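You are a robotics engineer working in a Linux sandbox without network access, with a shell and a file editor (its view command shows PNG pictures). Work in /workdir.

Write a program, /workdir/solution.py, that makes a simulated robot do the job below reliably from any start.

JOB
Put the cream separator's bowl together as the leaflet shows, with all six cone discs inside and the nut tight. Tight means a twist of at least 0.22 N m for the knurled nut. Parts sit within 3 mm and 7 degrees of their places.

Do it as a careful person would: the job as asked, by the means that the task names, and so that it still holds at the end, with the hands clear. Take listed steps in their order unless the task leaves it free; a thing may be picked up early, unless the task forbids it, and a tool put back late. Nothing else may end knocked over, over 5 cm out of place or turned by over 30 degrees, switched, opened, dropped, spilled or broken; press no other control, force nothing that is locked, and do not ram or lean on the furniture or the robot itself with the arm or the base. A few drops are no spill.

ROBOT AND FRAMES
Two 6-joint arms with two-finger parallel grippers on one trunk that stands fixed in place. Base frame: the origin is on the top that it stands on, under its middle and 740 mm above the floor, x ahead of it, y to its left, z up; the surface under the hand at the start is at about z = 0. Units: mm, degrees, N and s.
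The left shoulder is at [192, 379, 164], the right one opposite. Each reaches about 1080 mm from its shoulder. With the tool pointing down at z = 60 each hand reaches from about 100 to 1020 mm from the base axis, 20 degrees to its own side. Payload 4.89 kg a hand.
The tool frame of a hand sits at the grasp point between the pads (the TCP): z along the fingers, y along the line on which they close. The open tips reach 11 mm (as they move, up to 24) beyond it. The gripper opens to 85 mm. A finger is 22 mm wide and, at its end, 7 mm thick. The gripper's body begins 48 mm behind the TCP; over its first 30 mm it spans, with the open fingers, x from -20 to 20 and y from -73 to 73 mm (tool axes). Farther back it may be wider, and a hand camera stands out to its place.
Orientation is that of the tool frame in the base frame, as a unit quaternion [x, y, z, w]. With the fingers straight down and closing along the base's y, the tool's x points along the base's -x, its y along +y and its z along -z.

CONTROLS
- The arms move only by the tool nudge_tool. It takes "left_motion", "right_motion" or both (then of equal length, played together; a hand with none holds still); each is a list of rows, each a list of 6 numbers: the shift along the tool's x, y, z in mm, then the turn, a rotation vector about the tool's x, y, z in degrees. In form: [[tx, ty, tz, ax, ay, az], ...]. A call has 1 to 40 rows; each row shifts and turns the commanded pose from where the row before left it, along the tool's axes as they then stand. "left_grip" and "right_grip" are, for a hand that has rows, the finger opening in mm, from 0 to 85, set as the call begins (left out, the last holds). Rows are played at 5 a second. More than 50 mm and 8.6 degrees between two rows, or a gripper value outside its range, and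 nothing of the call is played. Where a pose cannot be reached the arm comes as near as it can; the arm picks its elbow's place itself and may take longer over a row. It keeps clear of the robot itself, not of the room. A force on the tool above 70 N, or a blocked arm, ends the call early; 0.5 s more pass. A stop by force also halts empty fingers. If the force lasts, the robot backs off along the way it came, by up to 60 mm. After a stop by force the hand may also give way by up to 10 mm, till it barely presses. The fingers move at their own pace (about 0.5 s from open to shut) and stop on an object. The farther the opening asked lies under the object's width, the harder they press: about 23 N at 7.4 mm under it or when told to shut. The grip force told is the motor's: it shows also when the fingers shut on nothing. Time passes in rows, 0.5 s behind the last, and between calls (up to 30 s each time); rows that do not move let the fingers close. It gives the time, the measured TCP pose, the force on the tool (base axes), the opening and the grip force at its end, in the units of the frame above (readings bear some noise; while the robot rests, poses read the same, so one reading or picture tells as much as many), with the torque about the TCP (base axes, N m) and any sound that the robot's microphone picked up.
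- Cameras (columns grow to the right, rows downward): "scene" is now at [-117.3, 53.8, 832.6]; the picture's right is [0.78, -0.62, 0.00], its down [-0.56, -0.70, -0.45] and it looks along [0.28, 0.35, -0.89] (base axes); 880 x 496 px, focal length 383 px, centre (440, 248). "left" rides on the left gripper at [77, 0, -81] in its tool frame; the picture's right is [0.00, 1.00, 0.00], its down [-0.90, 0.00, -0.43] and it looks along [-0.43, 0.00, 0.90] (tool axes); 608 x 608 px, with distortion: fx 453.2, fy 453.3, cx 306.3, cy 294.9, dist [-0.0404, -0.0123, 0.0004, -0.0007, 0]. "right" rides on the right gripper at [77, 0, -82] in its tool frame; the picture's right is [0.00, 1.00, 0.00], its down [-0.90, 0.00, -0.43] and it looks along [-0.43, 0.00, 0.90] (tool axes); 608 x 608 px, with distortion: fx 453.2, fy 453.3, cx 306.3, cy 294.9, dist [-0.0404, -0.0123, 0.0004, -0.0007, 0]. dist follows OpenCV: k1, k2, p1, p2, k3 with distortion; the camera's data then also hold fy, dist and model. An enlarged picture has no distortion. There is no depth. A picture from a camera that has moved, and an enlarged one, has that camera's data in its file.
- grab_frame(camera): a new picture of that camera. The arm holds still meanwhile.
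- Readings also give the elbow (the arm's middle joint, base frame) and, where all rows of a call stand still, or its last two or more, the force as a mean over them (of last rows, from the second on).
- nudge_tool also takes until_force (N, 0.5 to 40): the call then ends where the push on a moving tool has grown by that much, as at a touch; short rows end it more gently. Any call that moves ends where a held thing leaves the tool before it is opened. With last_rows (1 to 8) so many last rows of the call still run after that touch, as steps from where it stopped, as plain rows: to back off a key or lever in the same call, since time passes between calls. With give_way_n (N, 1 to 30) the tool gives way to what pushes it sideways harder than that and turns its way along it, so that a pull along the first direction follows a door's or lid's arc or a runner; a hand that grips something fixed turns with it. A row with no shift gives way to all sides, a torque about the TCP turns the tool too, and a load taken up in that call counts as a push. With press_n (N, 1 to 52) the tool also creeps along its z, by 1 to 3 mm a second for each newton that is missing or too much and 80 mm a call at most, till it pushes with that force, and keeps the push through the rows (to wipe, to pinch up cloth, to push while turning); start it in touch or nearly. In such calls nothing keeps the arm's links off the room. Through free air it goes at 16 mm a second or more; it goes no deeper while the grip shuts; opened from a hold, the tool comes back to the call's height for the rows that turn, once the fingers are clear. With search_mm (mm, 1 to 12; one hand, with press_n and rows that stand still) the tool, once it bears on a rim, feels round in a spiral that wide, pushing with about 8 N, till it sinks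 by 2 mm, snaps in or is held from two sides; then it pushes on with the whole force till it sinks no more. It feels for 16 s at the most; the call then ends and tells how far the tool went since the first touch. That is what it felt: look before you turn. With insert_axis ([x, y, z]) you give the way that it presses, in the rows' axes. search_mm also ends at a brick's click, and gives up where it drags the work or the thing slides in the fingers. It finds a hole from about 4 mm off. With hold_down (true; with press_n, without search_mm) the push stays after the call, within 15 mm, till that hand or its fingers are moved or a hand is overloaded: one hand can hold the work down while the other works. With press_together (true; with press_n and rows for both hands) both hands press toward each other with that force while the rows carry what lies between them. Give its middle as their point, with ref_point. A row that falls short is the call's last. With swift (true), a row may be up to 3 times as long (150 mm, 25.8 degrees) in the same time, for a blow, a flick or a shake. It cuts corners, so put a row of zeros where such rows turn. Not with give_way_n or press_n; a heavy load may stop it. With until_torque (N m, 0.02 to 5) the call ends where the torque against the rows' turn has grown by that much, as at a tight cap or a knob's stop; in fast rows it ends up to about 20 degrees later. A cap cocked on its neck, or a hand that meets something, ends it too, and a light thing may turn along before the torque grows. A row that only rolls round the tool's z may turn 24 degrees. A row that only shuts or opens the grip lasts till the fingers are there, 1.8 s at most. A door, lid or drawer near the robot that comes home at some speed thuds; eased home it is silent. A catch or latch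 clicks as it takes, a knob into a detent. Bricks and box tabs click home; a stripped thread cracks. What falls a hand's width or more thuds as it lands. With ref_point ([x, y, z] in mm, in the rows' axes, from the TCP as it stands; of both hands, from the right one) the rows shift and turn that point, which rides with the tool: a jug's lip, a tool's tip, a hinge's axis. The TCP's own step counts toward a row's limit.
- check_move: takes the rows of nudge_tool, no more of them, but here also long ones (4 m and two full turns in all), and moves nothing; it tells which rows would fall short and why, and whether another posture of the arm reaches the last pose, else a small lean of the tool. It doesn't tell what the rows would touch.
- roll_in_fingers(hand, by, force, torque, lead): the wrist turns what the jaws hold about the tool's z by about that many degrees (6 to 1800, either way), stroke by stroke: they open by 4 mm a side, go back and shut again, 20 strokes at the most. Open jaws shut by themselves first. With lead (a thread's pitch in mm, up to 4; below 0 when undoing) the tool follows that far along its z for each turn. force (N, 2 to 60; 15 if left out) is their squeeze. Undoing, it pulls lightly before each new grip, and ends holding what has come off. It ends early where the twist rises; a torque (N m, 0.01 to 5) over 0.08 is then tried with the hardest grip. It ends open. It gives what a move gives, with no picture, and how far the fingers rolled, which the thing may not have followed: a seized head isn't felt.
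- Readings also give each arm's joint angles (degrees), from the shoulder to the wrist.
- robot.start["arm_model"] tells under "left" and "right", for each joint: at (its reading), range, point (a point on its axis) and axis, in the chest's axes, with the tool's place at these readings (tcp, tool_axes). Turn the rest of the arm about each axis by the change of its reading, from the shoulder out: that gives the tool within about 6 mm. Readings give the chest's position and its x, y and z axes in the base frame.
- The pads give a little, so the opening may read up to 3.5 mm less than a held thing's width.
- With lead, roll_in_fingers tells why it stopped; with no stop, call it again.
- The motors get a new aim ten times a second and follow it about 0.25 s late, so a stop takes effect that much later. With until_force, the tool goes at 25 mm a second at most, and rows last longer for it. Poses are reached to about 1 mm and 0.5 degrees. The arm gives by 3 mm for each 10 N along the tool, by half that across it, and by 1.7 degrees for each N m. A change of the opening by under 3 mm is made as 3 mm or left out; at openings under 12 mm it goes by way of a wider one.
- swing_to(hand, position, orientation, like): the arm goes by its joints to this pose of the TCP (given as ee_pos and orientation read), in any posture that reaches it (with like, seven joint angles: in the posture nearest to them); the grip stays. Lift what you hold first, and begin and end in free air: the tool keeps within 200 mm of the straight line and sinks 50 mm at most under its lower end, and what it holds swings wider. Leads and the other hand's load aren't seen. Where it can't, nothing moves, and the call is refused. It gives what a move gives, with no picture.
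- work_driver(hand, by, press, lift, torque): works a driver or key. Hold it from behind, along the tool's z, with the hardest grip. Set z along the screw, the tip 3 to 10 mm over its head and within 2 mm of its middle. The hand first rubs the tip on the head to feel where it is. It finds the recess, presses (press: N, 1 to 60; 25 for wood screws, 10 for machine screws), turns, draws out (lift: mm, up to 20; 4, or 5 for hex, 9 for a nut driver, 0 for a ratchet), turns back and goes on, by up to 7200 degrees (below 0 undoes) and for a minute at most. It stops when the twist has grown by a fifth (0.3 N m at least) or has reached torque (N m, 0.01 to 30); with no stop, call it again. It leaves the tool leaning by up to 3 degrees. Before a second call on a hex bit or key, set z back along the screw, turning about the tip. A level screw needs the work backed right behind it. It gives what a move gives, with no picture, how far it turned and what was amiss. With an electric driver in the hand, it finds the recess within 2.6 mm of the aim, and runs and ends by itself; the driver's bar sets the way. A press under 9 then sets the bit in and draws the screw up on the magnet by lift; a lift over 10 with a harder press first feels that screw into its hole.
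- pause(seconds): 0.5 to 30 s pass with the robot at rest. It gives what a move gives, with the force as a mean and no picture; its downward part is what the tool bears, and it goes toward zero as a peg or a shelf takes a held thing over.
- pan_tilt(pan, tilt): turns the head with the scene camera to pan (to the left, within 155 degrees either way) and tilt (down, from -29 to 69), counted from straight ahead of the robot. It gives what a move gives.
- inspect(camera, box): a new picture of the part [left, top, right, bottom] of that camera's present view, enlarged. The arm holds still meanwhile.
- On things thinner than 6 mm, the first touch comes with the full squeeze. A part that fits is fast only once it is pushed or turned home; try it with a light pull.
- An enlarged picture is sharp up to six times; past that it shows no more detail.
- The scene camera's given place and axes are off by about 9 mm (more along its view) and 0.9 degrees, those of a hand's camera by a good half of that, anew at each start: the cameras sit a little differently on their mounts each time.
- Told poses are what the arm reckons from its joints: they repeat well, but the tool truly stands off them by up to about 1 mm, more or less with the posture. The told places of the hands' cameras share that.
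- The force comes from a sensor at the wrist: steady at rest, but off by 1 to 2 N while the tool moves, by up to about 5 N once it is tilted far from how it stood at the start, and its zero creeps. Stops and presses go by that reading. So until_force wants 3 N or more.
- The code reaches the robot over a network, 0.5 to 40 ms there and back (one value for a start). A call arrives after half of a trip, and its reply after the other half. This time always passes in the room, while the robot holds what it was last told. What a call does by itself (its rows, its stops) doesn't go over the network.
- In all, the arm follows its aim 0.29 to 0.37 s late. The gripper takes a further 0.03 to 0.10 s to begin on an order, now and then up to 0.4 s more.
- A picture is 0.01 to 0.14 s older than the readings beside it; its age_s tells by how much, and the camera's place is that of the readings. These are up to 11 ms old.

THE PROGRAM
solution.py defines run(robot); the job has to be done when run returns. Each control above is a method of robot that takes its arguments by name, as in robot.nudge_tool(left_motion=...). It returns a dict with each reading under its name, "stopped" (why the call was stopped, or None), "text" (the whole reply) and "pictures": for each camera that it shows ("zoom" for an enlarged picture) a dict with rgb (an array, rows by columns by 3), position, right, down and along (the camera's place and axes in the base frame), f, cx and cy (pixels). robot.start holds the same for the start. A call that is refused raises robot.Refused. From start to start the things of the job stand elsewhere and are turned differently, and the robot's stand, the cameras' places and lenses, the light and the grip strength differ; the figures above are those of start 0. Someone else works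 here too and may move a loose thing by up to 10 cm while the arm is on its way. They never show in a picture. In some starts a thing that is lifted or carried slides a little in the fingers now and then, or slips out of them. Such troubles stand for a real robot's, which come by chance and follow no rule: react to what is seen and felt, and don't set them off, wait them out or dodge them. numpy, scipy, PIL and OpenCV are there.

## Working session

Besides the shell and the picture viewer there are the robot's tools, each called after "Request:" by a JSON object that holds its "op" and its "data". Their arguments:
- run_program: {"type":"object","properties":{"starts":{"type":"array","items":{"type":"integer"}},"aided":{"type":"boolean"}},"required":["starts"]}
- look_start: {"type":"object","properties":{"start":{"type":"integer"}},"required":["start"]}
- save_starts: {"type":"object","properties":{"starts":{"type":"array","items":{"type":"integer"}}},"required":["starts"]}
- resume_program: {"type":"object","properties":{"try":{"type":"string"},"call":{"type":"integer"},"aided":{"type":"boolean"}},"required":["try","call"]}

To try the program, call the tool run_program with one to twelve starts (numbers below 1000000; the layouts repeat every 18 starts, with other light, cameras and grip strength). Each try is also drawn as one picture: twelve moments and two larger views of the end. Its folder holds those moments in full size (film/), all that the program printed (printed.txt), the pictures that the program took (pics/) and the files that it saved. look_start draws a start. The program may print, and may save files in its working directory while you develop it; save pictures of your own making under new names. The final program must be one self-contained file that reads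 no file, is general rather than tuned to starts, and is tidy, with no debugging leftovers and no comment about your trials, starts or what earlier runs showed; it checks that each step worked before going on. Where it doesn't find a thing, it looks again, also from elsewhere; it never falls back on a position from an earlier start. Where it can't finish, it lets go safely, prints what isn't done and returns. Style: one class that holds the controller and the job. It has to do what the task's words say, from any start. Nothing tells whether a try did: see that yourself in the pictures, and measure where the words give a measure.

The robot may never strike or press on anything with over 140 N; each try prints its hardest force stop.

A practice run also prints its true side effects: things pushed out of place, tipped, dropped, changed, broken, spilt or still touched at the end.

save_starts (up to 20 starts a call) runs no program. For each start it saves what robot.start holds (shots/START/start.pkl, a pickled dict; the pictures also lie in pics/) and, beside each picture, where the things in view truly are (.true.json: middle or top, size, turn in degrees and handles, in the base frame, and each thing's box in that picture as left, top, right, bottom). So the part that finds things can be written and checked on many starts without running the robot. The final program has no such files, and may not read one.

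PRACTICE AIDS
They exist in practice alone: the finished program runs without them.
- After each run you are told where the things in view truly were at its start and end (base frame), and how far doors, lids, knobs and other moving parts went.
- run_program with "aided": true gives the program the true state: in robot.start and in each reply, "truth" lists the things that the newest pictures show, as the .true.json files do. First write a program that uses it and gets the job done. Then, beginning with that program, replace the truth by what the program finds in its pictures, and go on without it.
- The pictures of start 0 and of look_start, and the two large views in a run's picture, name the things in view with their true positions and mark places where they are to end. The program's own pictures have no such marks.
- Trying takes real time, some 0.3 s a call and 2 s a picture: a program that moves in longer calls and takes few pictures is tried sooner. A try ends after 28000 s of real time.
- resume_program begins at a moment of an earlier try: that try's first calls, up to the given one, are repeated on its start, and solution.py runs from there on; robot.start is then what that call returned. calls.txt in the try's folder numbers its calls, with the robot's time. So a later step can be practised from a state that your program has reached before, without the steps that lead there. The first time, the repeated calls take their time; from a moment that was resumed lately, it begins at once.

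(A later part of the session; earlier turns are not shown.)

```bash
cd /workdir && cat src/p4_job.py
```

```text
# ------------------------------------------------------------------------------------------------------- the job

HEAD_POSES = ((-20, 52), (60, 52), (20, 63))
TILE = np.array([266, 150])   # the part of the head's view that is enlarged at a time
CARRY = 126.0                 # the height of a held part's foot over the spindle's foot
STAND_OFF = 57.0              # how far past the spindle the hand goes, so that its camera sees both spindle and load
PALM_LIMIT = 58.0             # the lowest TCP at which the palm clears the spindle
BOSS_LIMIT = 51.0             # the lowest TCP at which the fingers that hold the ring clear the base's boss
THREAD_TOP = 102.3            # the height of the nut's foot where it meets the thread
PITCH = 2.0                   # of the spindle's thread
TIGHT = 0.26                  # N m, with room for the sensor's noise over the 0.22 that are asked
MOST_TROUBLES = 12            # how often one step is tried
GIVE = 0.3                    # mm that the arm gives for each newton along the tool


class BowlAssembler:
    """The controller and the job. A step that goes wrong raises RuntimeError, and is then tried again."""

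    def __init__(self, robot):
        self.robot = robot
        self.reading = robot.start
        self.aim = {hand: self.tool(hand) for hand in HANDS}
        self.grip = {hand: 85.0 for hand in HANDS}
        self.stations = {hand: stations_of(hand) for hand in HANDS}
        self.mounts = {}        # the calibrated pose of a hand's camera in its tool frame
        self.hand = 'right'     # the hand at work
        self.load = None        # what that hand holds, with its pose in the tool frame
        self.things = []        # what stands on the bench, the bowl included
        self.fixtures = []      # cylinders round the stands that parts have left
        self.sides, self.leaflet, self.head_views = [], None, []
        self.placed = 0         # how many parts have been put on the base
        self.done = 0           # how many of them have been checked in their seats
        self.lost_at = None     # where a thing was last seen that is now looked for
        self.dropped = {}       # by a part's name, where it slipped out of the fingers
        self.mirages = []       # things that were seen from afar and then not from near by
        self.touched = set()    # the names of the parts that the fingers may have upset
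        self.nut_foot = None    # the nut's height on the thread
        self.bowl_moves = 0
        self.troubles = 0       # how often the present step has gone wrong
        self.random = np.random.default_rng(0)

    # ----- readings and moves

    def call(self, control, **arguments):
        try:
            reply = getattr(self.robot, control)(**arguments)
        except self.robot.Refused as refusal:
            raise RuntimeError(f'{control} was refused: {refusal}') from refusal
        self.reading = {**self.reading, **reply}
        return reply

    def tool(self, hand):
        pose = frame(self.reading[f'{hand}_ee_pos'])
        pose[:3, :3] = Rotation.from_quat(self.reading[f'{hand}_orientation']).as_matrix()
        return pose

    def joints(self, hand):
        return np.delete(self.reading[f'{hand}_joint angles'], 2)

    def opening(self, hand):
        return self.reading[f'{hand}_gripper_width']

    def nudge(self, hand, poses, twist=8.0, **options):
        """Takes the tool through the poses, and gives the reason if it was stopped on the way."""
        rows = [row for leg in zip([self.aim[hand], *poses], poses) for row in rows_between(*leg, twist)]
        stopped = None
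        while rows and not stopped:
            motion = {f'{hand}_motion': rows[:40], f'{hand}_grip': self.grip[hand]}
            stopped, rows = self.call('nudge_tool', **motion, **options)['stopped'], rows[40:]
        self.aim[hand] = self.tool(hand) if stopped else poses[-1]
        if 'press_n' in options:
            pressed = self.tool(hand)[2, 3] - GIVE * self.reading[f'{hand}_force'][2]
            self.aim[hand] = raised(self.aim[hand], pressed - self.aim[hand][2, 3])
        self.check_hold()
        return stopped

    def check_hold(self):
        """Notices a lost load. One that was lost over the bowl is first looked for on the spindle."""
        if self.load and self.opening(self.hand) < self.load.width - 5:
            part, self.lost_at, self.load = self.load.part, self.tool(self.hand) @ self.load.pose, None
            self.dropped[part.name] = self.lost_at
            if self.bowl and part is STEPS[self.done][0] and apart(self.lost_at, self.bowl.pose) < 45:
                self.count_placed(self.done + 1)
            raise RuntimeError(f'the {part.name} slipped out of the fingers')

    def move(self, hand, *poses):
        """Goes through free air by the poses and comes to rest at the last. What it misses by corrects the aim."""
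        goal = poses[-1]
        for _ in range(3):
            stopped = self.nudge(hand, [*poses, goal])
            if stopped:
                raise RuntimeError(f'the {hand} hand was {stopped}')
            miss = inverse(goal) @ self.tool(hand)
            if np.linalg.norm(miss[:3, 3]) < 1.5 and np.linalg.norm(turn_of(miss)) < 1.5:
                self.aim[hand] = goal @ frame(0.3 * miss[:3, 3], 0.3 * turn_of(miss))
                return
            self.aim[hand], poses = self.tool(hand), ()
            if np.linalg.norm(miss[:3, 3]) > 15:
                break
        raise RuntimeError(f'the {hand} hand fell short')

    def lower(self, hand, pose):
        """Goes gently to a pose or till the tool meets something, and gives how far above the pose it ended."""
        self.nudge(hand, [pose], until_force=5)
        return self.tool(hand)[2, 3] - pose[2, 3]

    def set_fingers(self, hand, opening):
        self.grip[hand] = float(opening)
        self.nudge(hand, [self.aim[hand]] * 2)

    # ----- the room as the arms meet it

    def carries(self, hand):
        return bool(self.load) and hand == self.hand

    def on_hand(self, hand):
        load = spheres_round(self.load.part, self.load.pose) if self.carries(hand) else ()
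        return hand_spheres(self.opening(hand), load)

    def spheres(self, *hands):
        """Centres and radii of the spheres round these arms as they stand."""
        arms = [arm_spheres(hand, self.joints(hand), self.on_hand(hand)) for hand in hands]
        return np.vstack([centres[0] for centres, _ in arms]), np.concatenate([radii for _, radii in arms])

    def cylinders(self, but_for=None):
        standing = [cylinder for thing in self.things if thing is not but_for
                    for cylinder in cylinders_round(thing.part, thing.pose) + stand_under(thing.part, thing.pose)]
        return np.array(standing + self.fixtures).reshape(-1, 4)

    def gaps(self, hand, joints, on_hand, target=None):
        """For each posture and sphere of an arm, the room that is left; the other arm is taken to make way.
        On their way the fingers keep above all parts. At a target thing the margins are small, the fingers may touch
        it, and after trouble they may feel their way closer to what is around it, the more so where that is low."""
        centres, radii = arm_spheres(hand, joints, on_hand)
        parts = np.minimum(gap_to_cylinders(centres, self.cylinders()), centres[..., 2]) - 20
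        leaflet = gap_to_leaflet(centres, self.leaflet) - 32
        if target is None:
            parts[:, FINGERS_FROM:] = np.minimum(parts[:, FINGERS_FROM:], centres[:, FINGERS_FROM:, 2] - 108)
        else:
            others = self.cylinders(but_for=target)
            others = others[others[:, 3] > heights_of(target.part, target.pose)[0] + 5]
            others[others[:, 3] < 15, 2] -= 3 * self.troubles
            parts[:, FOREARM_FROM:] += 16
            margin = max(2 - 3 * self.troubles, -4)
            parts[:, FINGERS_FROM:] = gap_to_cylinders(centres[:, FINGERS_FROM:], others) - margin
            slack = 6 * np.clip(self.troubles - 1, 0, 3)
            leaflet[:, HAND_FROM:] += slack
            leaflet[:, FINGERS_FROM:] += 1.5 * slack
        column = gap_to_cylinders(centres, COLUMN[hand]) - 25
        column[:, :WRIST_FROM - 4] = 1e3
        body = np.minimum(gap_to_spheres(centres, MAST[:, :3], MAST[:, 3]),
                          gap_to_cylinders(centres, MAST_FOOT + COLUMN[OTHER[hand]])) - 6
        walls = [gap_to_wall(centres, side) for side in self.sides if side.wall]
        return np.min([parts, column, body, leaflet, gap_to_itself(centres, radii), *walls], axis=0) - radii

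    def can_swing(self, hand, joints):
        """Which postures are within the joints' limits, and not cut off by a part that the low shoulder would meet."""
        swings, swing = np.arange(-170, 171, 2.0), self.joints(hand)[0]
        centres, radii = arm_spheres(hand, np.outer(np.r_[swing, swings], np.eye(6)[0]), hand_spheres(0))
        room = (gap_to_cylinders(centres[:, :UPPER_ARM_FROM], self.cylinders()) - radii[:UPPER_ARM_FROM]).min(axis=1)
        barred = swings[room[1:] < min(room[0], 20) - 2]
        low, high = barred[barred < swing].max(initial=-180), barred[barred > swing].min(initial=180)
        return within_limits(joints) & (joints[..., 0] > low) & (joints[..., 0] < high)

    def rate(self, hand, options, on_hand, target=None):
        """How good each list of tool poses is for a hand: roomy and near, or -inf where one isn't clear.
        After repeated trouble the ratings are shuffled a little, so that other ways get their turn."""
        joints = np.array([[joints_for(hand, tool) for tool in tools] for tools in options])
        valid = self.can_swing(hand, joints).all(axis=1)
        room = np.full(len(options), -1.0)
        if valid.any():
            room[valid] = self.gaps(hand, joints[valid].reshape(-1, 6), on_hand, target).reshape(valid.sum(), -1).min(1)
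        way = np.linalg.norm((joints[:, 0] - self.joints(hand)) * JOINT_LEVER, axis=1)
        shuffle = np.random.default_rng(self.troubles).uniform(-20, 20, len(options)) * (self.troubles > 1)
        return np.where(room > 0, np.minimum(room, 25) - way / 60 + shuffle, -np.inf)

    def on_bench(self, points, margin):
        return np.all([points @ side.normal < side.offset - margin for side in self.sides], axis=0)

    def usable(self, hand, stations):
        """Those of the postures that are clear, with the hand well over the bench or high up."""
        stations = stations[self.can_swing(hand, stations)]
        places = linkage(hand, stations).tool[:, :3, 3]
        stations = stations[self.on_bench(places, 195 - places[:, 2] / 2) | (places[:, 2] > 450)]
        return stations[self.gaps(hand, stations, self.on_hand(hand)).min(axis=1) > 0]

    # ----- planning

    def plan(self, hand, goal, shun_other):
        """Postures that lead an arm to the goal, or None. Where an end is cramped, it only may not get more so.
        A load is kept low, so that it would not fall far."""
        on_hand, other = self.on_hand(hand), self.spheres(OTHER[hand])

        def room(joints):
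            gaps = self.gaps(hand, joints, on_hand)
            centres, radii = arm_spheres(hand, joints, on_hand)
            return np.minimum(gaps, gap_to_spheres(centres, *other) - radii - 15) if shun_other else gaps

        def clear(first, second):
            return (room(postures_between(nodes[first], nodes[second])) >= least).all()

        nodes = np.array([self.joints(hand), goal])
        least = room(nodes).min(axis=0).clip(None, 0) - 2
        if clear(0, 1):
            return nodes
        stations, ends = self.stations[hand].copy(), linkage(hand, nodes).tool
        stations[:, 5] = np.interp(self.random.uniform(-0.5, 1.5, len(stations)), (0, 1), nodes[:, 5])
        stations[::4, 5] = self.random.uniform(-160, 160, len(stations[::4]))
        if self.carries(hand):
            stations = np.vstack([stations, *(postures_near(hand, tool, self.random) for tool in ends)])
        lifted = [joints_for(hand, raised(tool, rise)) for tool in ends for rise in (20, 50, 90, 160)]
        stations = np.vstack([self.usable(hand, stations), *filter(within_limits, lifted)])
        nodes = np.vstack([nodes, stations[(room(stations) >= least).all(axis=1)]])
        high = (linkage(hand, nodes).tool[:, 2, 3] - ends[:, 2, 3].max() - 30).clip(0) * self.carries(hand)
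        costs = cdist(nodes * JOINT_LEVER, nodes * JOINT_LEVER) ** 1.5 * (1 + (high + high[:, None]) / 20)
        checked = set()
        for _ in range(1200):
            before = dijkstra(costs, indices=1, return_predecessors=True)[1]
            path = [0]
            while path[-1] not in (1, -9999):
                path.append(before[path[-1]])
            if path[-1] != 1:
                return None
            for leg in sorted(set(zip(path, path[1:])) - checked):
                checked.add(leg)
                if not clear(*leg):
                    costs[leg] = costs[leg[::-1]] = 0
            if all(costs[leg] for leg in zip(path, path[1:])):
                corners = [0]
                while corners[-1] != 1:
                    corners.append(next(node for node in path[::-1] if clear(corners[-1], node)))
                return nodes[corners]
        return None

    def follow(self, hand, corners, ending=()):
        """Takes an arm along planned postures; the poses of an ending stand in for the last of them."""
        poses = []
        for start, end in zip(corners, corners[1:]):
            if linkage(hand, postures_between(start, end)).reach.min() > 90:
                tools = linkage(hand, postures_between(start, end, 40.0)).tool
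                poses += [*tools[1:], tools[-1]]
                continue
            if poses:
                self.move(hand, *poses)
            self.swing(hand, postures_between(start, end, 110.0)[1:])
            poses = [self.aim[hand]]
        self.move(hand, *poses[:-2], *(ending or poses[-1:]))

    def swing(self, hand, postures):
        """Goes joint by joint, which rows cannot do where the wrist passes over the arm's own column."""
        arm = linkage(hand, postures)
        for joints, tool in zip(postures[abs(arm.reach) > 40], arm.tool[abs(arm.reach) > 40]):
            reply = self.call('swing_to', hand=hand, position=tool[:3, 3].tolist(),
                              orientation=Rotation.from_matrix(tool[:3, :3]).as_quat().tolist(),
                              like=np.insert(joints, 2, 0).tolist())
            self.aim[hand] = self.tool(hand)
            self.check_hold()
            if reply['stopped']:
                raise RuntimeError(f'the {hand} arm was stopped: {reply["stopped"]}')

    def room_from(self, hand, joints, spheres):
        """For each posture of an arm, the gap to these spheres."""
        centres, radii = arm_spheres(hand, joints, self.on_hand(hand))
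        return (gap_to_spheres(centres, *spheres) - radii).min(axis=1)

    def park(self, hand, spheres):
        """Takes an arm to wait clear of these spheres, off the work and on its own side; tells whether it got there.
< truncated lines 268-771 >
... this part to its spindle or, after trouble, if it bars a shoulder; but not
        while the part itself lies at it. A bowl that can't be taken either is looked at from near by."""
        well_placed = self.serving_hands(part) and not (self.troubles > 1 and bars_shoulder(self.bowl.pose))
        if well_placed or any(apart(thing.pose, self.bowl.pose) < 80 for thing in self.all_of(part)):
            return
        choice = self.hand_for([self.bowl], HANDS)
        if choice and self.bowl_moves < 4:
            self.take(*choice)
            self.bowl_moves += 1
            self.set_aside()
        elif self.bowl.score < 1:
            self.look_closer(self.bowl)

    # ----- the spindle

    def way_to_seat(self, hand, foot):
        """The best way to put the load on the spindle, or None. A disc's hexagon goes on the carrier's, and the nut
        has to be held straight, from where there is room to turn it."""
        part, grip, bowl = self.load.part, inverse(self.load.pose), self.bowl.pose
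        yaws = range(0, 360, 60 if part is DISC else 15)
        foot = (THREAD_TOP if part is NUT else foot) - 2
        options = [self.way_onto(part, grip, bowl @ upright((0, 0, 0), yaw), foot) for yaw in yaws]
        ratings = self.rate(hand, options, hand_spheres(part.width + 12), self.bowl)
        awry = lean_of(grip) < 173 if part is NUT else min(abs(tilt_of(grip) - np.array(part.tilts))) > 12
        if awry or not np.isfinite(ratings.max()):
            return None
        if part is NUT:
            first = self.stroke(hand)[0]
            ratings -= np.nan_to_num([abs(spin_of(hand, way[-1]) - first) / 4 for way in options])
        return options[ratings.argmax()]

    def measure_load(self, view):
        part, guess = self.load.part, view.tool @ self.load.pose
        shape = with_all_edges(part) if lean_of(guess) > 60 or lean_of(self.load.pose) < 80 else part
        for spread in ((3, 3, 3, 7, 7), (9, 9, 9, 22, 22)):
            pose, support = fit(view, shape, guess, spread, pivot=inverse(self.load.pose)[:3, 3])
            if support > 0.55:
                self.load.pose = inverse(view.tool) @ pose
                return
        raise RuntimeError(f'the {part.name} cannot be made out in the fingers')

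    def measure_bowl(self, view):
        """Corrects the bowl's place, to the edges that guide a load on; forgets the bowl if it isn't there."""
        bowl = self.bowl
        others = [(self.load.part, view.tool @ self.load.pose)] if self.load else []
        shapes = BOWLS[self.done:self.placed + 1]
        poses = [fit(view, shape, bowl.pose, (25, 25, 0, 0, 0), others)[0] for shape in shapes]
        scores = [likeness(view, shape, pose, others) for shape, pose in zip(shapes, poses)]
        pose, support = poses[np.argmax(scores)], 1.0
        if self.load:
            pose, support = fit(view, guide_of(bowl.part, self.load.part), pose, (1, 1, 0, 0, 0), others)
        if support < 0.4 or max(scores) < 0.5:
            self.lose(bowl)
        bowl.pose, bowl.score = pose, 2.0

    def thread_on(self, hand, foot):
        """Lowers the load over the spindle, down to its seat or as far as the fingers can go with it."""
        part, way = self.load.part, self.way_to_seat(hand, foot)
        for _ in range(3):
            self.travel(hand, way[0], way[1:])
            view = self.look(hand)
            self.measure_load(view)
            self.measure_bowl(view)
            way = self.way_to_seat(hand, foot)
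            if way is None:
                raise RuntimeError(f'the {part.name} cannot be got onto the spindle as it is held')
            if apart(view.tool, way[0]) < 12:
                break
        self.travel(hand, way[1], way[2:])
        short = self.lower(hand, way[2])
        if short > 4.5:
            raise RuntimeError(f'the {part.name} stuck {short:.0f} mm above its place')

    def find_last_part(self, hand, part, foot):
        """The pose of the part last put on, and whether it lies at this height. Looks from more sides after trouble or
        if it doesn't seem to; a part that isn't on the spindle at all counts as lost."""
        lowest = -2.0 if part is DISC else -4.0   # where a disc is missing, the one under it shows
        highest, views = 4.0 if part is NUT else 2.7, []
        for new_side in (False, True, True):
            views.append(self.look_at(hand, raised(self.bowl.pose, foot), new_side))
            self.measure_bowl(views[-1])
            seat = raised(self.bowl.pose, foot)
            pose, score = fit_on_spindle(views, part, seat, [(BOWLS[self.done], self.bowl.pose)])
            rise = pose[2, 3] - seat[2, 3]
            in_seat = score > 0.55 and lowest < rise < highest and apart(pose, seat) < 2.7 and lean_of(pose) < 5
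            if in_seat and (new_side or not self.troubles):
                return pose, True
        if score > 0.55 and (rise > 0 or part is NUT):
            return pose, False
        self.count_placed(self.done)
        self.lost_at, self.nut_foot = self.bowl.pose, None
        raise RuntimeError(f'the {part.name} is not on the spindle')

    # ----- the nut

    def over_nut(self, hand, spin, height):
        """The tool's pose straight over the spindle, with the wrist at this spin and the fingertips at this height."""
        tool = pointing_down(self.bowl.pose[:3, 3] + (height + tip_reach(NUT.width)) * UP, 0)
        return tool @ frame(turn=(spin - spin_of(hand, tool)) * UP)

    def stroke(self, hand):
        """The wrist's spins from which and to which it has the most room to turn on the nut."""
        spins = np.arange(-150, 151, 10)
        options = [[self.over_nut(hand, spin, 94)] for spin in spins]
        clear = np.isfinite(self.rate(hand, options, hand_spheres(46), self.bowl))
        ends = np.flatnonzero(np.diff(np.r_[0, clear, 0])).reshape(-1, 2)
        if not len(ends) or np.ptp(ends, axis=1).max() < 7:
            raise RuntimeError(f'the {hand} hand has no room to turn the nut')
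        first, beyond = ends[np.ptp(ends, axis=1).argmax()]
        return spins[first], spins[beyond - 1]

    def roll(self, hand, spin, lead=0.0, **options):
        """Rolls the tool about its own axis to this spin; gives the angle that it went and why it stopped."""
        start = spin_of(hand, self.aim[hand])
        angles = np.linspace(0, spin - start, 2 + int(abs(spin - start) / (15 if lead else 22)))
        poses = [self.aim[hand] @ frame(lead * angle / 360 * UP, angle * UP) for angle in angles[1:]]
        stopped = self.nudge(hand, poses, 23.0, **options)
        return spin_of(hand, self.tool(hand)) - start, stopped

    def twist(self, hand):
        return self.reading[f'{hand}_wrist_torque'][2]

    def regrip_nut(self, hand, spin, height):
        """Takes the nut anew, with the wrist at this spin and the fingertips at this height.
        Gives what the sensor read of twist while the fingers were open."""
        self.set_fingers(hand, NUT.width + 12)
        self.nudge(hand, [self.over_nut(hand, spin_of(hand, self.aim[hand]), height)])
        self.roll(hand, spin)
        self.move(hand, self.over_nut(hand, spin, height))
        zero = self.twist(hand)
        self.set_fingers(hand, 0)
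        if abs(self.opening(hand) - NUT.width) > 4:
            raise RuntimeError('the fingers missed the nut')
        return zero

    def start_nut(self, hand):
        """Turns the nut, which rests on the spindle, into the thread and tries it with a light pull."""
        swing = self.stroke(hand)[1] - spin_of(hand, self.aim[hand])
        axis = upright(self.bowl.pose[:3, 3])
        poses = [axis @ upright((0, 0, 0), -angle) @ inverse(axis) @ self.aim[hand]
                 for angle in np.linspace(0, swing, 2 + int(abs(swing) / 7.9))]
        if not self.make_way(hand, np.array([joints_for(hand, pose) for pose in poses[::3]])):
            raise RuntimeError('the other arm is in the way')
        self.nudge(hand, poses, press_n=5)
        turned = self.tool(hand)
        if (turned @ self.load.pose)[2, 3] < THREAD_TOP - 6:
            self.load.pose = turned_over(NUT, self.load.pose)
            raise RuntimeError('the nut slid over the thread, as it does when it is upside down')
        self.nudge(hand, [raised(turned, rise) for rise in (0.5, 1.0, 1.5, 2.0, 2.0, 2.0)])
        if self.reading[f'{hand}_force'][2] > -3.5 and self.tool(hand)[2, 3] > turned[2, 3] + 1.2:
            raise RuntimeError('the nut did not take the thread')
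        self.nut_foot = THREAD_TOP - PITCH * swing / 360

    def run_nut_down(self, hand, seat):
        first, last = self.stroke(hand)
        for _ in range(int(3200 / (last - first))):
            self.regrip_nut(hand, first, self.nut_foot + 4)
            angle, stopped = self.roll(hand, last, PITCH, until_torque=0.12)
            self.nut_foot = max(seat, self.nut_foot - PITCH * angle / 360)
            if stopped and self.nut_foot < seat + 2:
                self.nut_foot = seat
                return
        raise RuntimeError('the nut did not run down to the hood')

    def find_flats(self, hand, first):
        """The wrist's spin, soon after the first, at which the pads lie flat on the nut. Its width, felt at three
        spins, rises and falls like an octagon's."""
        spins, trials, widths = first + np.array([0, 15, 30]), first + np.arange(45), []
        for spin in spins:
            self.regrip_nut(hand, spin, self.nut_foot + 4)
            widths.append(self.opening(hand))
        expected = NUT.width * np.cos(np.radians(22.5 - abs(wrap(spins - trials[:, None], 45))))
        return trials[np.std(expected - widths, axis=1).argmin()]

    def tighten_nut(self, hand):
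        """Twists the nut by its flats. The bowl would turn along too soon, so the hand also presses it to the bench,
        with a share of the grip's force. A twist counts if the fingers, which creep down the nut, are still clear
        of the hood; two of them have to be tight."""
        first, twists = self.stroke(hand)[0], []
        for share in (0.55, 0.62, 0.68, 0.5, 0.6, 0.7):
            zero = self.regrip_nut(hand, self.find_flats(hand, first), self.nut_foot + 7)
            press = min(share * self.reading[f'{hand}_grip_force'], 18)
            turns = [self.aim[hand] @ frame(turn=angle * UP) for angle in (0, 0, 0, 0, 4, 8, 10)]
            if self.nudge(hand, turns, press_n=press):
                raise RuntimeError('the fingers slid off the nut')
            clear = self.tool(hand)[2, 3] - tip_reach(NUT.width) > self.nut_foot + 0.8
            if clear and self.twist(hand) - zero > TIGHT:
                twists.append(self.twist(hand) - zero)
            if len(twists) == 2:
                print(f'The nut was tightened with {twists[0]:.2f} and {twists[1]:.2f} N m.')
                self.set_fingers(hand, NUT.width + 12)
                self.draw_up(hand)
                return
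        raise RuntimeError('the nut did not come tight')

    # ----- the job

    def fetch(self, part, foot):
        """Sees to it that the working hand holds such a part, and so that it can put it on the spindle.
        One that lies amiss on the bowl comes first."""
        for _ in range(5):
            if self.load and self.load.part is BOWLS[self.placed]:
                self.set_aside()
            self.search()
            if not self.load:
                self.bring_bowl_within_reach(part)
                things = self.all_of(part)
                things = [thing for thing in things if apart(thing.pose, self.bowl.pose) < 45] or things
                choice = self.hand_for(things, self.serving_hands(part)) or self.hand_for(things, HANDS)
                if choice is None:
                    self.look_closer(min(things, key=lambda thing: thing.score))
                    raise RuntimeError(f'neither hand can get at the {part.name}')
                self.take(*choice)
            if self.way_to_seat(self.hand, foot):
                return
            self.set_aside()
        raise RuntimeError(f'neither hand can get the {part.name} onto the spindle')

    def do_step(self, part, foot):
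        if self.placed == self.done:
            self.fetch(part, foot)
            self.thread_on(self.hand, foot)
            if part is NUT:
                self.start_nut(self.hand)
            self.count_placed(self.done + 1)
            self.let_go(self.hand)
        self.search()
        if self.nut_foot is not None:
            pose, as_reckoned = self.find_last_part(self.hand, NUT, self.nut_foot)
            self.nut_foot = self.nut_foot if as_reckoned else pose[2, 3]
            self.run_nut_down(self.hand, foot)
            self.tighten_nut(self.hand)
        pose, seated = self.find_last_part(self.hand, part, foot)
        if not seated or part is NUT and self.nut_foot is None:
            if self.nut_foot is None:
                self.count_placed(self.done)
                self.things.append(Record(part=part, pose=pose, score=2.0))
            raise RuntimeError(f'the {part.name} does not lie in its seat')
        self.done += 1

    def back_off(self):
        """After trouble, draws the working hand up with its load or with loose fingers. A load that gives trouble
        again is put down."""
        if not self.load and self.grip[self.hand] == 0:
            self.set_fingers(self.hand, min(self.opening(self.hand) + 12, 85))
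        self.draw_up(self.hand)
        if self.load:
            self.load.troubles += 1
            if self.load.troubles % 2 == 0:
                self.set_aside()

    def give_up(self):
        """Frees the hand: a load goes to a free place or, failing that, gently onto what is under it."""
        with suppress(RuntimeError, ValueError):
            self.back_off()
            if self.load:
                self.set_aside()
        with suppress(RuntimeError, ValueError):
            if self.load:
                height = heights_of(self.load.part, self.aim[self.hand] @ self.load.pose)[0]
                self.lower(self.hand, raised(self.aim[self.hand], -height))
        with suppress(RuntimeError, ValueError):
            self.load = None
            self.back_off()
        print('Not done:', ', '.join(part.name for part, _ in STEPS[self.done:]))

    def run(self):
        self.survey()
        while self.done < len(STEPS) and self.troubles < MOST_TROUBLES:
            try:
                if self.troubles:
                    self.back_off()
                self.do_step(*STEPS[self.done])
                self.troubles, self.touched = 0, set(self.dropped)
            except (RuntimeError, ValueError) as trouble:
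                print(f'Step {self.done + 1}: {trouble}.')
                self.troubles += 1
        if self.done == len(STEPS):
            print('The bowl is together and the nut is tight.')
        else:
            self.give_up()


def run(robot):
    BowlAssembler(robot).run()
```

```bash
cd /workdir && sed -n 265,520p src/p4_job.py
```

```text
    def park(self, hand, spheres):
        """Takes an arm to wait clear of these spheres, off the work and on its own side; tells whether it got there.
        It stays where it is while the tall spindle, which its shoulder may sweep over, has not been found."""
        if self.bowl is None and not self.load:
            return False
        stations = self.usable(hand, self.stations[hand])
        stations = stations[self.room_from(hand, stations, self.spheres(OTHER[hand])) > 20]
        places, rooms = linkage(hand, stations).tool[:, :3, 3], self.room_from(hand, stations, spheres)
        work = np.reshape([thing.pose[:3, 3] for thing in self.things], (-1, 3))
        off_the_work = cdist(places, work).min(axis=1, initial=550)
        way = np.linalg.norm((stations - self.joints(hand)) * JOINT_LEVER, axis=1)
        from_home = np.maximum(SIDE[hand] * places[:, 1], -200) + places[:, 0].clip(0) / 2
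        order = np.argsort(way / 20 + from_home - rooms.clip(None, 160) - off_the_work / 3)
        for index in order[rooms[order] > 25][:16:4]:
            path = self.plan(hand, stations[index], shun_other=True)
            if path is not None:
                self.follow(hand, path)
                return True
        return False

    def make_way(self, hand, postures):
        """Sees to it that the other arm is clear of these postures of the hand's arm, and tells whether it is.
        After trouble, one that cannot get away may be passed more closely."""
        centres, radii = arm_spheres(hand, postures, self.on_hand(hand))
        other, swept = OTHER[hand], (centres.reshape(-1, 3), np.tile(radii, len(postures)))
        room = self.room_from(other, self.joints(other), swept)[0]
        return room > 25 or self.park(other, swept) or room > max(25 - 8 * self.troubles, 0)

    def travel(self, hand, tool, onward=(), then=()):
        """Takes a hand to a pose round all that is in the way, and then straight through some more. The other arm
        also leaves room for the onward poses; if it is shut in, this one first steps back."""
        goals = np.array([joints_for(hand, pose) for pose in (tool, *onward)])
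        if not np.isfinite(goals).all():
            raise RuntimeError(f'the {hand} hand cannot reach there')
        for stepped_back in (False, True):
            path = self.plan(hand, goals[0], shun_other=False)
            if path is not None:
                swept = [postures_between(start, end, 50.0) for start, end in zip(path, path[1:])]
                if not self.make_way(hand, np.vstack([*swept, goals])):
                    path = self.plan(hand, goals[0], shun_other=True) if self.make_way(hand, goals) else None
            if path is not None:
                break
            if stepped_back or not self.park(hand, self.spheres(OTHER[hand])):
                raise RuntimeError(f'no clear way for the {hand} hand')
        self.follow(hand, path, [tool, tool, *then] if then else [tool])

    # ----- looking

    def look(self, hand):
        """A view from a hand's camera. It also corrects the places of the things that are known only roughly, though
        it doesn't tell well enough from afar that one has left its stand."""
        picture = self.call('inspect', camera=hand, box=[0, 0, 608, 608])['pictures']['zoom']
        tool, depth_errors = self.tool(hand), (0,) if hand in self.mounts else (0, -14, 14)
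        view = make_view(picture, tool @ self.mounts.get(hand, CAMERA_MOUNT), tool, self.opening(hand), depth_errors)
        rough = [thing for thing in self.things if thing.score < 1 and in_picture(view, thing.pose[:3, 3], 20)]
        for found in detect(view, {thing.part.name: thing.part for thing in rough}.values())[::-1]:
            for thing in rough:
                if (found.part is thing.part and found.score > SURE and apart(found.pose, thing.pose) < 45
                        and found.pose[2, 3] > min(thing.pose[2, 3], thing.part.rests[0]) - 1):
                    thing.pose, thing.score = found.pose, 1.0 if hand in self.mounts else found.score
        return view

    def way_to_look(self, hand, pose, new_side=False):
        """The tool's pose to look from right above a place, or None. For a new side it is turned, if there is room."""
        place, yaw = pose[:3, 3], yaw_of(self.aim[hand]) + 180
        tilts, turns = grid((0, -20), np.arange(-180, 180, 30)).T
        options = [[pointing_down(place, yaw + turn, tilt) @ frame(-max(190 - place[2], 135) * UP)]
                   for tilt, turn in zip(tilts, turns)]
        ratings = self.rate(hand, options, self.on_hand(hand))
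        ratings -= 15 * (tilts < 0) + 3 * new_side * (60 - abs(turns)).clip(0)
        return options[ratings.argmax()][0] if np.isfinite(ratings.max()) else None

    def look_at(self, hand, pose, new_side=False):
        tool = self.way_to_look(hand, pose, new_side)
        if tool is None:
            raise RuntimeError(f'the {hand} hand has no room to look')
        self.travel(hand, tool)
        return self.look(hand)

    def turn_head(self, pan, tilt):
        if not np.allclose(self.reading['head pan, tilt'], (pan, tilt), atol=1):
            self.call('pan_tilt', pan=pan, tilt=tilt)

    def survey(self):
        """Finds the bench's sides and the leaflet."""
        for pan, tilt in HEAD_POSES:
            self.turn_head(pan, tilt)
            self.head_views.append(make_view(self.call('grab_frame', camera='scene')['pictures']['scene']))
        centres, radii = self.spheres(*HANDS)
        robot = np.vstack([centres, MAST[:-1, :3]]), np.r_[radii, MAST[:-1, 3]]
        self.leaflet = find_leaflet(self.head_views, *robot)
        self.sides = find_sides(self.head_views, *robot, self.leaflet)

    def all_of(self, part):
        return [thing for thing in self.things if thing.part is part]

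    def forget(self, thing):
        """Strikes a thing from the list; its stand stays. The ring has only the stand from which it first goes."""
        self.things = [other for other in self.things if other is not thing]
        if thing.part is not RING or not self.fixtures:
            self.fixtures += stand_under(thing.part, thing.pose)

    def lose(self, thing):
        self.forget(thing)
        self.lost_at = thing.pose
        if thing.score < 1:
            self.mirages.append(thing)
        raise RuntimeError(f'the {thing.part.name} is no longer where it was seen')

    @property
    def bowl(self):
        return next(iter(self.all_of(BOWLS[self.placed])), None)

    def count_placed(self, count):
        self.bowl.part, self.placed = BOWLS[count], count

    def expected(self, part):
        """How many of a part should stand on the bench."""
        parts = [BOWLS[self.placed]] + [part for part, _ in STEPS[self.placed:]]
        return sum(other is part for other in parts) - bool(self.load and self.load.part is part)

    def missing(self):
        return [part for part in (BOWLS[self.placed], *PARTS[1:]) if len(self.all_of(part)) < self.expected(part)]

    def hidden(self, eye, points, hands):
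        """Which points the leaflet, the robot's body or these arms hide from an eye. What carries it doesn't count."""
        rays = points[:, None] + (eye - points)[:, None] * np.linspace(0, 0.6, 30)[:, None]
        hidden = (gap_to_leaflet(rays, self.leaflet) < 0).any(axis=1)
        if hands:
            centres, radii = self.spheres(*hands)
            columns = [(x, y, top - 50, radius) for hand in HANDS for x, y, radius, top in COLUMN[hand]]
            body = np.vstack([MAST, columns, np.c_[centres, radii]])
            body = body[np.linalg.norm(body[:, :3] - eye, axis=1) > 170]
            hidden |= behind_spheres(eye, points, body[:, :3], body[:, 3])
        return hidden

    def could_show(self, view, place, hands=()):
        """Whether a picture could show a part at this place, rather than the robot or the leaflet's drawings."""
        return (gap_to_leaflet(place, self.leaflet) > 12 and gap_to_cylinders(place[None], BODY)[0] > -15
                and not self.hidden(view.pose[:3, 3], place[None], hands)[0])

    def clash(self, first, second):
        """Whether two things are too close to be both real. A part that fell may lie on another one, but two of steel
        are too easily taken for each other."""
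        names = {first.part.name, second.part.name}
        if self.troubles and {STEPS[self.done][0].name} < names and not names <= {BASE.name, DISC.name, HOOD.name}:
            return False
        return apart(first.pose, second.pose) < 0.75 * (first.part.radius + second.part.radius)

    def keep_best(self, view, found, least):
        """Adds what was found to the things known, keeping the best matches of each kind. A bowl that leaves both
        shoulders free to sweep has to match better at first, as the real one may be hidden under one of them."""
        for thing in found:
            thing.score -= 0.12 * any(other.part is thing.part and apart(other.pose, thing.pose) < 35
                                      for other in self.mirages)
        strict = [thing.part is BOWLS[0] and not self.troubles and not bars_shoulder(thing.pose) for thing in found]
        found = [thing for thing, more in zip(found, strict)
                 if thing.score > least + 0.1 * more and self.could_show(view, thing.pose[:3, 3])]
        candidates, self.things = sorted(self.things + found, key=lambda thing: -thing.score), []
        for thing in candidates:
            if len(self.all_of(thing.part)) < self.expected(thing.part) and not any(
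                    self.clash(thing, other) for other in self.things):
                self.things.append(thing)

    def take_note(self, view):
        """Notes the parts that a picture shows. One that the fingers have been at may also lie any way up, and so may
        any that stays missing."""
        self.keep_best(view, detect(view, list(filter(self.expected, (BOWLS[self.placed], *PARTS[1:])))), SURE)
        for part in [part for part in self.missing() if part.name in self.touched or self.troubles > 3]:
            alike = [thing.pose for thing in self.things if thing.part.colour == part.colour == 'steel']
            places = [place for place in places_of(view, part) if self.on_bench(place, -20)
                      and self.could_show(view, place, HANDS) and all(apart(frame(place), pose) > 30 for pose in alike)]
            self.keep_best(view, [fit_any_way(view, part, place) for place in places[:3]], LIKELY)

    def search(self):
        """Looks with the head, and then with the hands, until every part is accounted for."""
        cells = grid(np.arange(-150, 760, 25), np.arange(-520, 720, 25), [25])
        cells = cells[self.on_bench(cells, -150) & (gap_to_leaflet(cells, self.leaflet) > 0)]
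        cells = cells[gap_to_cylinders(cells, BODY) > 0]
        seen = {'head': np.zeros(len(cells)), 'hand': np.zeros(len(cells))}   # how well, from 0 to 1
        looks = {'head': 0, 'hand': 0}
        while self.missing():
            if looks['hand'] > 8:
                raise RuntimeError(f'the {self.missing()[0].name} is nowhere to be seen')
            likely = self.likelihood(cells, sum(looks.values()))
            gain, head, box, shown = self.best_tile(cells, likely * (1 - seen['head']) * (1 - seen['hand']))
            likely *= 1 - 0.97 * seen['head']
            if gain > 0.12 * likely @ (1 - seen['hand']) and looks['head'] < 9 + 3 * looks['hand']:
                self.turn_head(*head)
                view, eye = make_view(self.call('inspect', camera='scene', box=box)['pictures']['zoom']), 'head'
            else:
                if self.load:
                    self.set_aside()
                (view, shown), eye = self.look_from_elsewhere(cells, likely, seen['hand']), 'hand'
            looks[eye] += 1
            seen[eye] = np.maximum(seen[eye], shown)
            self.take_note(view)
        self.lost_at = None

    def likelihood(self, cells, looks):
        """How likely each place is to hold what is missing: near where it was lost, and less so the more looks have
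        failed, or else among the other parts."""
        clues = [self.lost_at, *(self.dropped.get(part.name) for part in self.missing())]
        places, spread = [clue[:3, 3] for clue in clues if clue is not None], 60 + 10 * looks
        if not places:
            places, spread = [np.mean([thing.pose[:3, 3] for thing in self.things] or [(250, 0, 0)], axis=0)], 220
        likely = np.exp(-cdist(cells[:, :2], np.array(places)[:, :2]).min(axis=1) / spread)
        for thing in self.things:
            likely *= gap_to_cylinders(cells - 25 * UP, cylinders_round(thing.part, thing.pose)) > 8
        return likely

    def best_tile(self, cells, weights):
        """The part of the head's view that shows the most weight: gain, head pose, box and the cells shown."""
        tiles = []
        for head, view in zip(HEAD_POSES, self.head_views):
            clear = ~self.hidden(view.pose[:3, 3], cells, HANDS)
            corners = grid(*(np.linspace(0, room, 1 + int(room / 20)).round() for room in view.size - TILE))
            within = project(view, cells) - corners[:, None]
            shown = np.all((within > 26) & (within < TILE - 26), axis=2) & clear
            best = (shown @ weights).argmax()
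            box = np.r_[corners[best], corners[best] + TILE].astype(int).tolist()
            tiles.append((shown[best] @ weights, head, box, shown[best]))
        return max(tiles, key=lambda tile: tile[0])

    def look_from_elsewhere(self, cells, weights, seen):
        """Takes a hand's camera to where it sees the most weight better than it was seen before, and gives its view
        and how well that shows each cell; after trouble it goes closer. While the tall spindle's place is unknown, the
        arm whose shoulder may sweep over it stays still."""
        hands = sorted(HANDS, key=lambda hand: weights @ (np.linalg.norm(cells - SHOULDER[hand], axis=1) < 300))
        options = []
        for hand in hands if self.bowl else hands[:1]:
            stations = self.usable(hand, self.stations[hand])
            stations[:, 5] = self.random.uniform(-160, 160, len(stations))
            stations = stations[self.gaps(hand, stations, self.on_hand(hand)).min(axis=1) > 0]
            if not self.bowl:
                stations = stations[self.room_from(hand, stations, self.spheres(OTHER[hand])) > 40]
            for joints, tool in zip(stations, linkage(hand, stations).tool):
                camera = tool @ CAMERA_MOUNT
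                x, y, depth = apply(inverse(camera), cells).T
                shown = (abs(x) < 0.5 * depth) & (y > -0.5 * depth) & (y < 0.25 * depth)
                shown[shown] = ~self.hidden(camera[:3, 3], cells[shown], [OTHER[hand]])
                shown = shown * np.interp(depth + 30 * min(self.troubles, 4), (320, 500, 620), (1, 0.55, 0))
                way = np.linalg.norm((joints - self.joints(hand)) * JOINT_LEVER)
                options.append(((shown - 0.9 * seen).clip(0) @ weights / (1500 + way), hand, joints, tool, shown))
        for _, hand, joints, tool, shown in sorted(options, key=lambda option: -option[0])[:9:3]:
            if self.plan(hand, joints, shun_other=not self.bowl) is not None:
                self.travel(hand, tool)
                return self.look(hand), shown
        raise RuntimeError('there is no clear way to look from elsewhere')

    def locate(self, hand, view, thing):
        """Corrects a thing's pose from a hand's view of it, and forgets it if it isn't there. It is taken to stand
        level unless a calibrated camera clearly shows otherwise. Gives the pose in which it shows."""
        part, others = thing.part, [other for other in self.things if other is not thing]
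        guesses = [found.pose for found in detect(view, [part])[:12] if apart(found.pose, thing.pose) < 130
```

```bash
cd /workdir && sed -n 520,775p src/p4_job.py
```

```text
        guesses = [found.pose for found in detect(view, [part])[:12] if apart(found.pose, thing.pose) < 130
                   and all(apart(found.pose, other.pose) > 40 for other in others)]
        fits = [fit(view, part, slid_to(view, guess, error), (3, 3, 6, 10, 10), pivot=part.height / 2 * UP)
                for guess in (*guesses[:2], thing.pose) for error in view.depth_errors]
        free = max(fits, key=lambda result: result[1] + likeness(view, part, result[0]))[0]
        sink = min(free[2, 3] - np.array(part.rests), key=abs)
        level = fit(view, part, upright(slid_to(view, free, -sink)[:3, 3], yaw_of(free)), (1, 1, 0, 0, 0))[0]
        free_score, level_score = likeness(view, part, free), likeness(view, part, level)
        if max(free_score, level_score) < SURE:
            self.lose(thing)
        askew = (lean_of(free) > 4 or abs(sink) > 3) and free_score > level_score + 0.1 * (sink < 7)
        thing.pose, thing.score = free if askew and hand in self.mounts else level, 2.0
        return free

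    def study(self, hand, thing):
        """Finds out from two sides how a part lies that may have fallen, and forgets it if it isn't there.
        Which end of a reversible part is its top stays as it was thought to be."""
        part, views, poses = thing.part, [], [thing.pose]
        for new_side in (False, True):
            middle = middle_of(part, thing.pose)
            views.append(self.look_at(hand, frame(middle), new_side))
            places = [place for place in places_of(views[-1], part) if np.linalg.norm(place - middle) < 55]
            poses += [thing.pose] + [fit_any_way(views[-1], part, place).pose for place in (middle, *places[:2])]
            thing.pose, merit = best_of(views, part, poses)
        if merit < LIKELY - 0.05:
            self.lose(thing)
        if part.reversible and thing.pose[:3, 2] @ poses[0][:3, 2] < -0.5:
            thing.pose = turned_over(part, thing.pose)
        thing.score = 2.0

    def look_closer(self, thing):
        """Studies a thing with a hand that has room to look at it; without one, the thing is looked for anew."""
        hands = [hand for hand in HANDS if self.way_to_look(hand, frame(middle_of(thing.part, thing.pose))) is not None]
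        if not hands:
            self.lose(thing)
        self.study(max(hands, key=lambda hand: hand in self.mounts), thing)

    def best_tour(self, hand, things):
        """The one of these things that a hand can best look at from three sides, and its poses for that."""
        stances = ((-90, 170, 57), (-90, 260, 0), (0, 260, 57), (0, 170, 0), (90, 170, 57), (90, 260, 0))
        targets = [(thing, yaw) for thing in things or [self.bowl] for yaw in range(0, 360, 30)]
        options = [[pointing_down(thing.pose[:3, 3] + ahead * heading(yaw + turn) + height * UP, yaw + turn)
                    for turn, height, ahead in stances] for thing, yaw in targets]
        ratings = self.rate(hand, options, self.on_hand(hand))
        if not np.isfinite(ratings.max()):
            raise RuntimeError(f'the {hand} hand has no room to calibrate its camera')
        return targets[ratings.argmax()][0], options[ratings.argmax()]

    def calibrate(self, hand):
        """Finds how a hand's camera really sits, from six views of one of the larger parts on the bare bench."""
        standing = [thing for thing in self.things if thing.part.height > 30 and lean_of(thing.pose) < 1
                    and abs(thing.pose[2, 3]) < 1]
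        thing = self.best_tour(hand, standing)[0]
        self.locate(hand, self.look_at(hand, thing.pose), thing)
        tools = self.best_tour(hand, [thing])[1]
        views, places = [], []
        for index, tool in enumerate(tools):
            self.travel(hand, tool, tools[index + 1:])
            views.append(self.look(hand))
            places.append(self.locate(hand, views[-1], thing)[:3, 3])
        for spread in ((4, 4, 10, 0, 0), (4, 4, 10, 0, 0), (2, 2, 5, 0, 0)):
            sightings = [inverse(view.pose) @ fit(view, thing.part, upright(place, yaw_of(thing.pose)), spread)[0]
                         for view, place in zip(views, places)]
            mount, place, error = solve_mount([view.tool for view in views], np.array(sightings)[:, :3, 3])
            places = [place] * len(views)
            for view in views:
                view.pose = view.tool @ mount
        thing.pose = upright((*place[:2], 0), yaw_of(thing.pose))
        if error > 0.7:
            raise RuntimeError(f'the views of the {thing.part.name} do not agree')
        self.mounts[hand] = mount

    # ----- taking and setting down

    def opening_for(self, width):
        """How far the fingers open to go round a part. After trouble it may lie close to something."""
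        return width + (8.0 if self.troubles else 14.0)

    def best_grip(self, hand, thing):
        """A hand's best grip on a thing: its rating, and the tool's poses to look, over it, on it and lifted."""
        part, pose = thing.part, thing.pose
        low, top = heights_of(part, pose)
        any_tilt = has_fallen(pose) or part is RING and self.troubles > 1
        tilts = [tilt for tilt in range(-165, 181, 15) if width_at(part, tilt) < 70] if any_tilt else part.tilts
        yaws, tilts = grid(np.arange(0, 360, 10), tilts).T
        grasps = np.array([pose @ grip_on(part, yaw, tilt) for yaw, tilt in zip(yaws, tilts)])
        widths = np.array([width_at(part, tilt) for tilt in tilts])
        tips = np.array([lowest_tip(grasp, width + 7) for grasp, width in zip(grasps, widths)])
        free_below = stand_under(part, pose) and not (part is RING and self.troubles)
        rises = (low - (9 if free_below else 0.5) - tips).clip(0)
        grasps[:, 2, 3] += rises
        slant = frame(-25 * UP * (has_fallen(pose) and part is not RING))   # keeps the fingers off a raised rim
        options = np.array([[grasp @ frame(-max(100, (grasp[2, 3] - 150) / min(grasp[2, 2], -0.4)) * UP),
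                             raised(grasp, top + 28 - tip) @ slant, grasp, raised(grasp, CARRY - low)]
                            for grasp, tip in zip(grasps, tips + rises)])
        ratings = np.full(len(options), -np.inf)
        possible = (rises <= 5) & (grasps[:, 2, 2] < -0.3)
        for width in set(widths[possible]):
            these = possible & (widths == width)
            ratings[these] = self.rate(hand, options[these], hand_spheres(self.opening_for(width)), thing)
        ratings -= (tilts != part.tilts[0]) * (100 + abs(tilts - part.tilts[0])) + 100 * regrips_needed(part, tilts)
        ratings -= (part is CARRIER and not any_tilt) * abs(wrap(yaws - 30, 60))
        ratings -= 3 * (tips.max() - tips if part is RING else has_fallen(pose) * (rises + 50 * abs(grasps[:, 2, 1])))
        return ratings.max(), options[ratings.argmax()]

    def way_to_take(self, hand, thing):
        rating, way = self.best_grip(hand, thing)
        if not np.isfinite(rating):
            raise RuntimeError(f'the {hand} hand cannot get at the {thing.part.name}')
        return way

    def way_onto(self, part, grip, site, foot):
        """The tool's poses that put a part, held by a grip, onto the spindle: to look, above it, and lowered as far
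        as the palm clears the spindle and the fingers clear what lies under the part."""
        above = raised(site, CARRY) @ grip
        limits = [BOSS_LIMIT - above[2, 3]] if part is RING else [
            PALM_LIMIT + abs(tilt_of(above)) / 3 - above[2, 3], foot + 3 - lowest_tip(above, part.width)]
        lowered = raised(above, max(foot - CARRY, *limits))
        return [frame((STAND_OFF + tilt_of(above)) * unit(-above[:3, 0] * [1, 1, 0])) @ above, above, lowered]

    def access(self, hand, bowl, part):
        """The share of all sides from which a hand could put such a part on a bowl that stands so."""
        if gap_to_cylinders(bowl.pose[None, :3, 3], BODY)[0] < BASE.radius + 12:
            return 0.0
        options = [self.way_onto(part, grip_on(part, 0, part.tilts[0]), bowl.pose @ upright((0, 0, 0), yaw), 0)
                   for yaw in range(0, 360, 20)]
        return np.isfinite(self.rate(hand, options, hand_spheres(part.width + 14), bowl)).mean()

    def serving_hands(self, part):
        return [hand for hand in HANDS if self.access(hand, self.bowl, part) > (0.1 if part is RING else 0.3)]

    def hand_for(self, things, hands):
        """Of these hands and things, the pair that suits best, or None. Repeated trouble changes the hand."""
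        favour = 25 if self.troubles < 3 else -60
        pairs = [(self.best_grip(hand, thing)[0] + favour * (hand == self.hand) + 25 * (hand in self.mounts),
                  hand, thing) for hand in hands for thing in things]
        pairs = [pair for pair in pairs if np.isfinite(pair[0])]
        return max(pairs, key=lambda pair: pair[0])[1:] if pairs else None

    def take(self, hand, thing):
        """Picks a thing up."""
        part, self.hand = thing.part, hand
        self.grip[hand] = self.opening_for(part.width)
        if hand not in self.mounts:
            self.calibrate(hand)
        loose = thing is not self.bowl and (thing.pose[2, 3] < 22 or apart(thing.pose, self.bowl.pose) > 15)
        may_have_fallen = has_fallen(thing.pose) or loose and (self.troubles or part.name in self.dropped)
        if may_have_fallen:
            self.study(hand, thing)
        look, over, grasp, lifted = self.way_to_take(hand, thing)
        for _ in range(0 if may_have_fallen and lean_of(thing.pose) > 4 else 3):
            self.travel(hand, look, [over, grasp, lifted])
            self.locate(hand, self.look(hand), thing)
            look, over, grasp, lifted = self.way_to_take(hand, thing)
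            if apart(self.tool(hand), look) < 40:
                break
        width = width_at(part, tilt_of(inverse(thing.pose) @ grasp))
        self.grip[hand] = self.opening_for(width)
        self.travel(hand, look, [over, grasp, lifted], then=[lifted, over])
        self.touched.add(part.name)
        short = self.lower(hand, grasp)
        if short > 4.5:
            raise RuntimeError(f'the fingers met something {short:.0f} mm above their hold on the {part.name}')
        self.set_fingers(hand, 0)
        if abs(self.opening(hand) - width) > 4:
            raise RuntimeError(f'the fingers shut on {self.opening(hand):.0f} mm, not on the {part.name}')
        self.load = Record(part=part, pose=inverse(self.tool(hand)) @ thing.pose, width=width, troubles=0)
        self.forget(thing)
        self.move(hand, *[raised(self.aim[hand], rise) for rise in (5, 12, 22, 40)], lifted)

    def let_go(self, hand):
        """Opens the fingers just clear of the load and draws the hand up."""
        load, self.load = self.load, None
        self.set_fingers(hand, load.width + (6 if load.part is RING else 12))
        self.draw_up(hand)

    def draw_up(self, hand):
        """Raises a hand clear of the parts, as far as the arm reaches."""
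        rise = 190 - self.aim[hand][2, 3]
        if self.carries(hand):
            rise = max(rise, CARRY - heights_of(self.load.part, self.aim[hand] @ self.load.pose)[0])
        poses = [raised(self.aim[hand], share * max(rise, 0)) for share in (1, 0.8, 0.6, 0.4)]
        self.move(hand, next((pose for pose in poses if joints_for(hand, pose)[2] > 10), self.aim[hand]))

    def free_sites(self, part, near):
        """Places on the bare bench with room for a part and the fingers, the nearest first."""
        places = grid(np.arange(60, 460, 20), np.arange(-260, 460, 20), [0])
        room = np.minimum(gap_to_cylinders(places, self.cylinders()), gap_to_leaflet(places, self.leaflet) - 30)
        if self.lost_at is not None:
            room[np.linalg.norm(places - self.lost_at[:3, 3] * [1, 1, 0], axis=1) < 150] = 0
        places = places[self.on_bench(places, 110) & (room > part.radius + 20)]
        return [upright(place) for place in places[np.argsort(np.linalg.norm(places - near[:3, 3], axis=1))]]

    def way_down(self, hand, site):
        """The tool's poses that set the load on a site as near to upright as its grip allows, or None."""
        part, grip = self.load.part, inverse(self.load.pose)
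        tilt, options = tilt_of(grip), []
        leans, gaps, next_tilts = stances_for(part, tilt)
        next_grips = [grip_on(part, np.degrees(np.arctan2(-grip[0, 1], grip[1, 1])), other) for other in next_tilts]
        leans, gaps, yaws = grid(leans, gaps, np.arange(0, 360, 20)).T
        for lean, gap, yaw in zip(leans, gaps, yaws):
            stance = upright(site[:3, 3], yaw) @ frame(turn=-np.copysign(lean, tilt) * grip[:3, 1])
            stance = stance @ frame(-part.height / 2 * UP)
            lowest = min(heights_of(part, stance)[0], lowest_tip(stance @ grip, self.load.width))
            tool = raised(stance @ grip, gap - lowest)
            options.append([raised(tool, CARRY - gap), raised(tool, 50), tool])
            options[-1] += [tool @ self.load.pose @ next_grip for next_grip in next_grips]
        ratings = self.rate(hand, options, self.on_hand(hand), Record(part=part, pose=site)) - leans - 3 * gaps
        return options[ratings.argmax()][:3] if np.isfinite(ratings.max()) else None

    def put_down(self, hand, sites):
        """Sets the load on the first of the sites that the hand can get to."""
        part = self.load.part
        for site in sites:
            way = self.way_down(hand, site)
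            if way:
                self.travel(hand, way[0], way[1:])
                with suppress(RuntimeError):
                    self.measure_load(self.look(hand))
                way = self.way_down(hand, site)
            if way:
                self.travel(hand, way[0], way[1:])
                if self.lower(hand, raised(way[-1], -4)) > 12 + 6 * self.load.troubles:
                    self.fixtures.append((*site[:2, 3], part.radius, 4))
                    raise RuntimeError(f'the {part.name} met something on its way down')
                pose = self.tool(hand) @ self.load.pose
                pose = upright((*pose[:2, 3], 0), yaw_of(pose)) if lean_of(pose) < 70 else pose
                self.things.append(Record(part=part, pose=pose, score=2.0))
                self.let_go(hand)
                return
        raise RuntimeError(f'there is no room to put the {part.name} down')

    def set_aside(self):
        """Puts the load down where it can be worked with: the bowl where both hands get to its spindle, and a part
        where a hand that gets to the spindle can take it well."""
        part, here = self.load.part, self.tool(self.hand)
        sites = self.free_sites(part, here)
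        if part is BOWLS[self.placed]:
            def merit(site):
                bowl = Record(part=part, pose=site)
                for_ring = min(0.2, max(self.access(hand, bowl, RING) for hand in HANDS)) if part is BOWLS[0] else 0
                for_discs = min(0.7, *(self.access(hand, bowl, DISC) for hand in HANDS))
                return for_discs + 5 * for_ring - 0.5 * bars_shoulder(site) - apart(site, here) / 800
            sites = sorted(sites[:160], key=merit, reverse=True)
        elif self.bowl:
            hands = self.serving_hands(part)
            sites = chain((site for site in sites[:150]
                           if any(self.best_grip(hand, Record(part=part, pose=site))[0] > 10 for hand in hands)), sites)
        self.put_down(self.hand, sites)

    def bring_bowl_within_reach(self, part):
        """Moves the bowl if no hand gets this part to its spindle or, after trouble, if it bars a shoulder; but not
        while the part itself lies at it. A bowl that can't be taken either is looked at from near by."""
        well_placed = self.serving_hands(part) and not (self.troubles > 1 and bars_shoulder(self.bowl.pose))
        if well_placed or any(apart(thing.pose, self.bowl.pose) < 80 for thing in self.all_of(part)):
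            return
```

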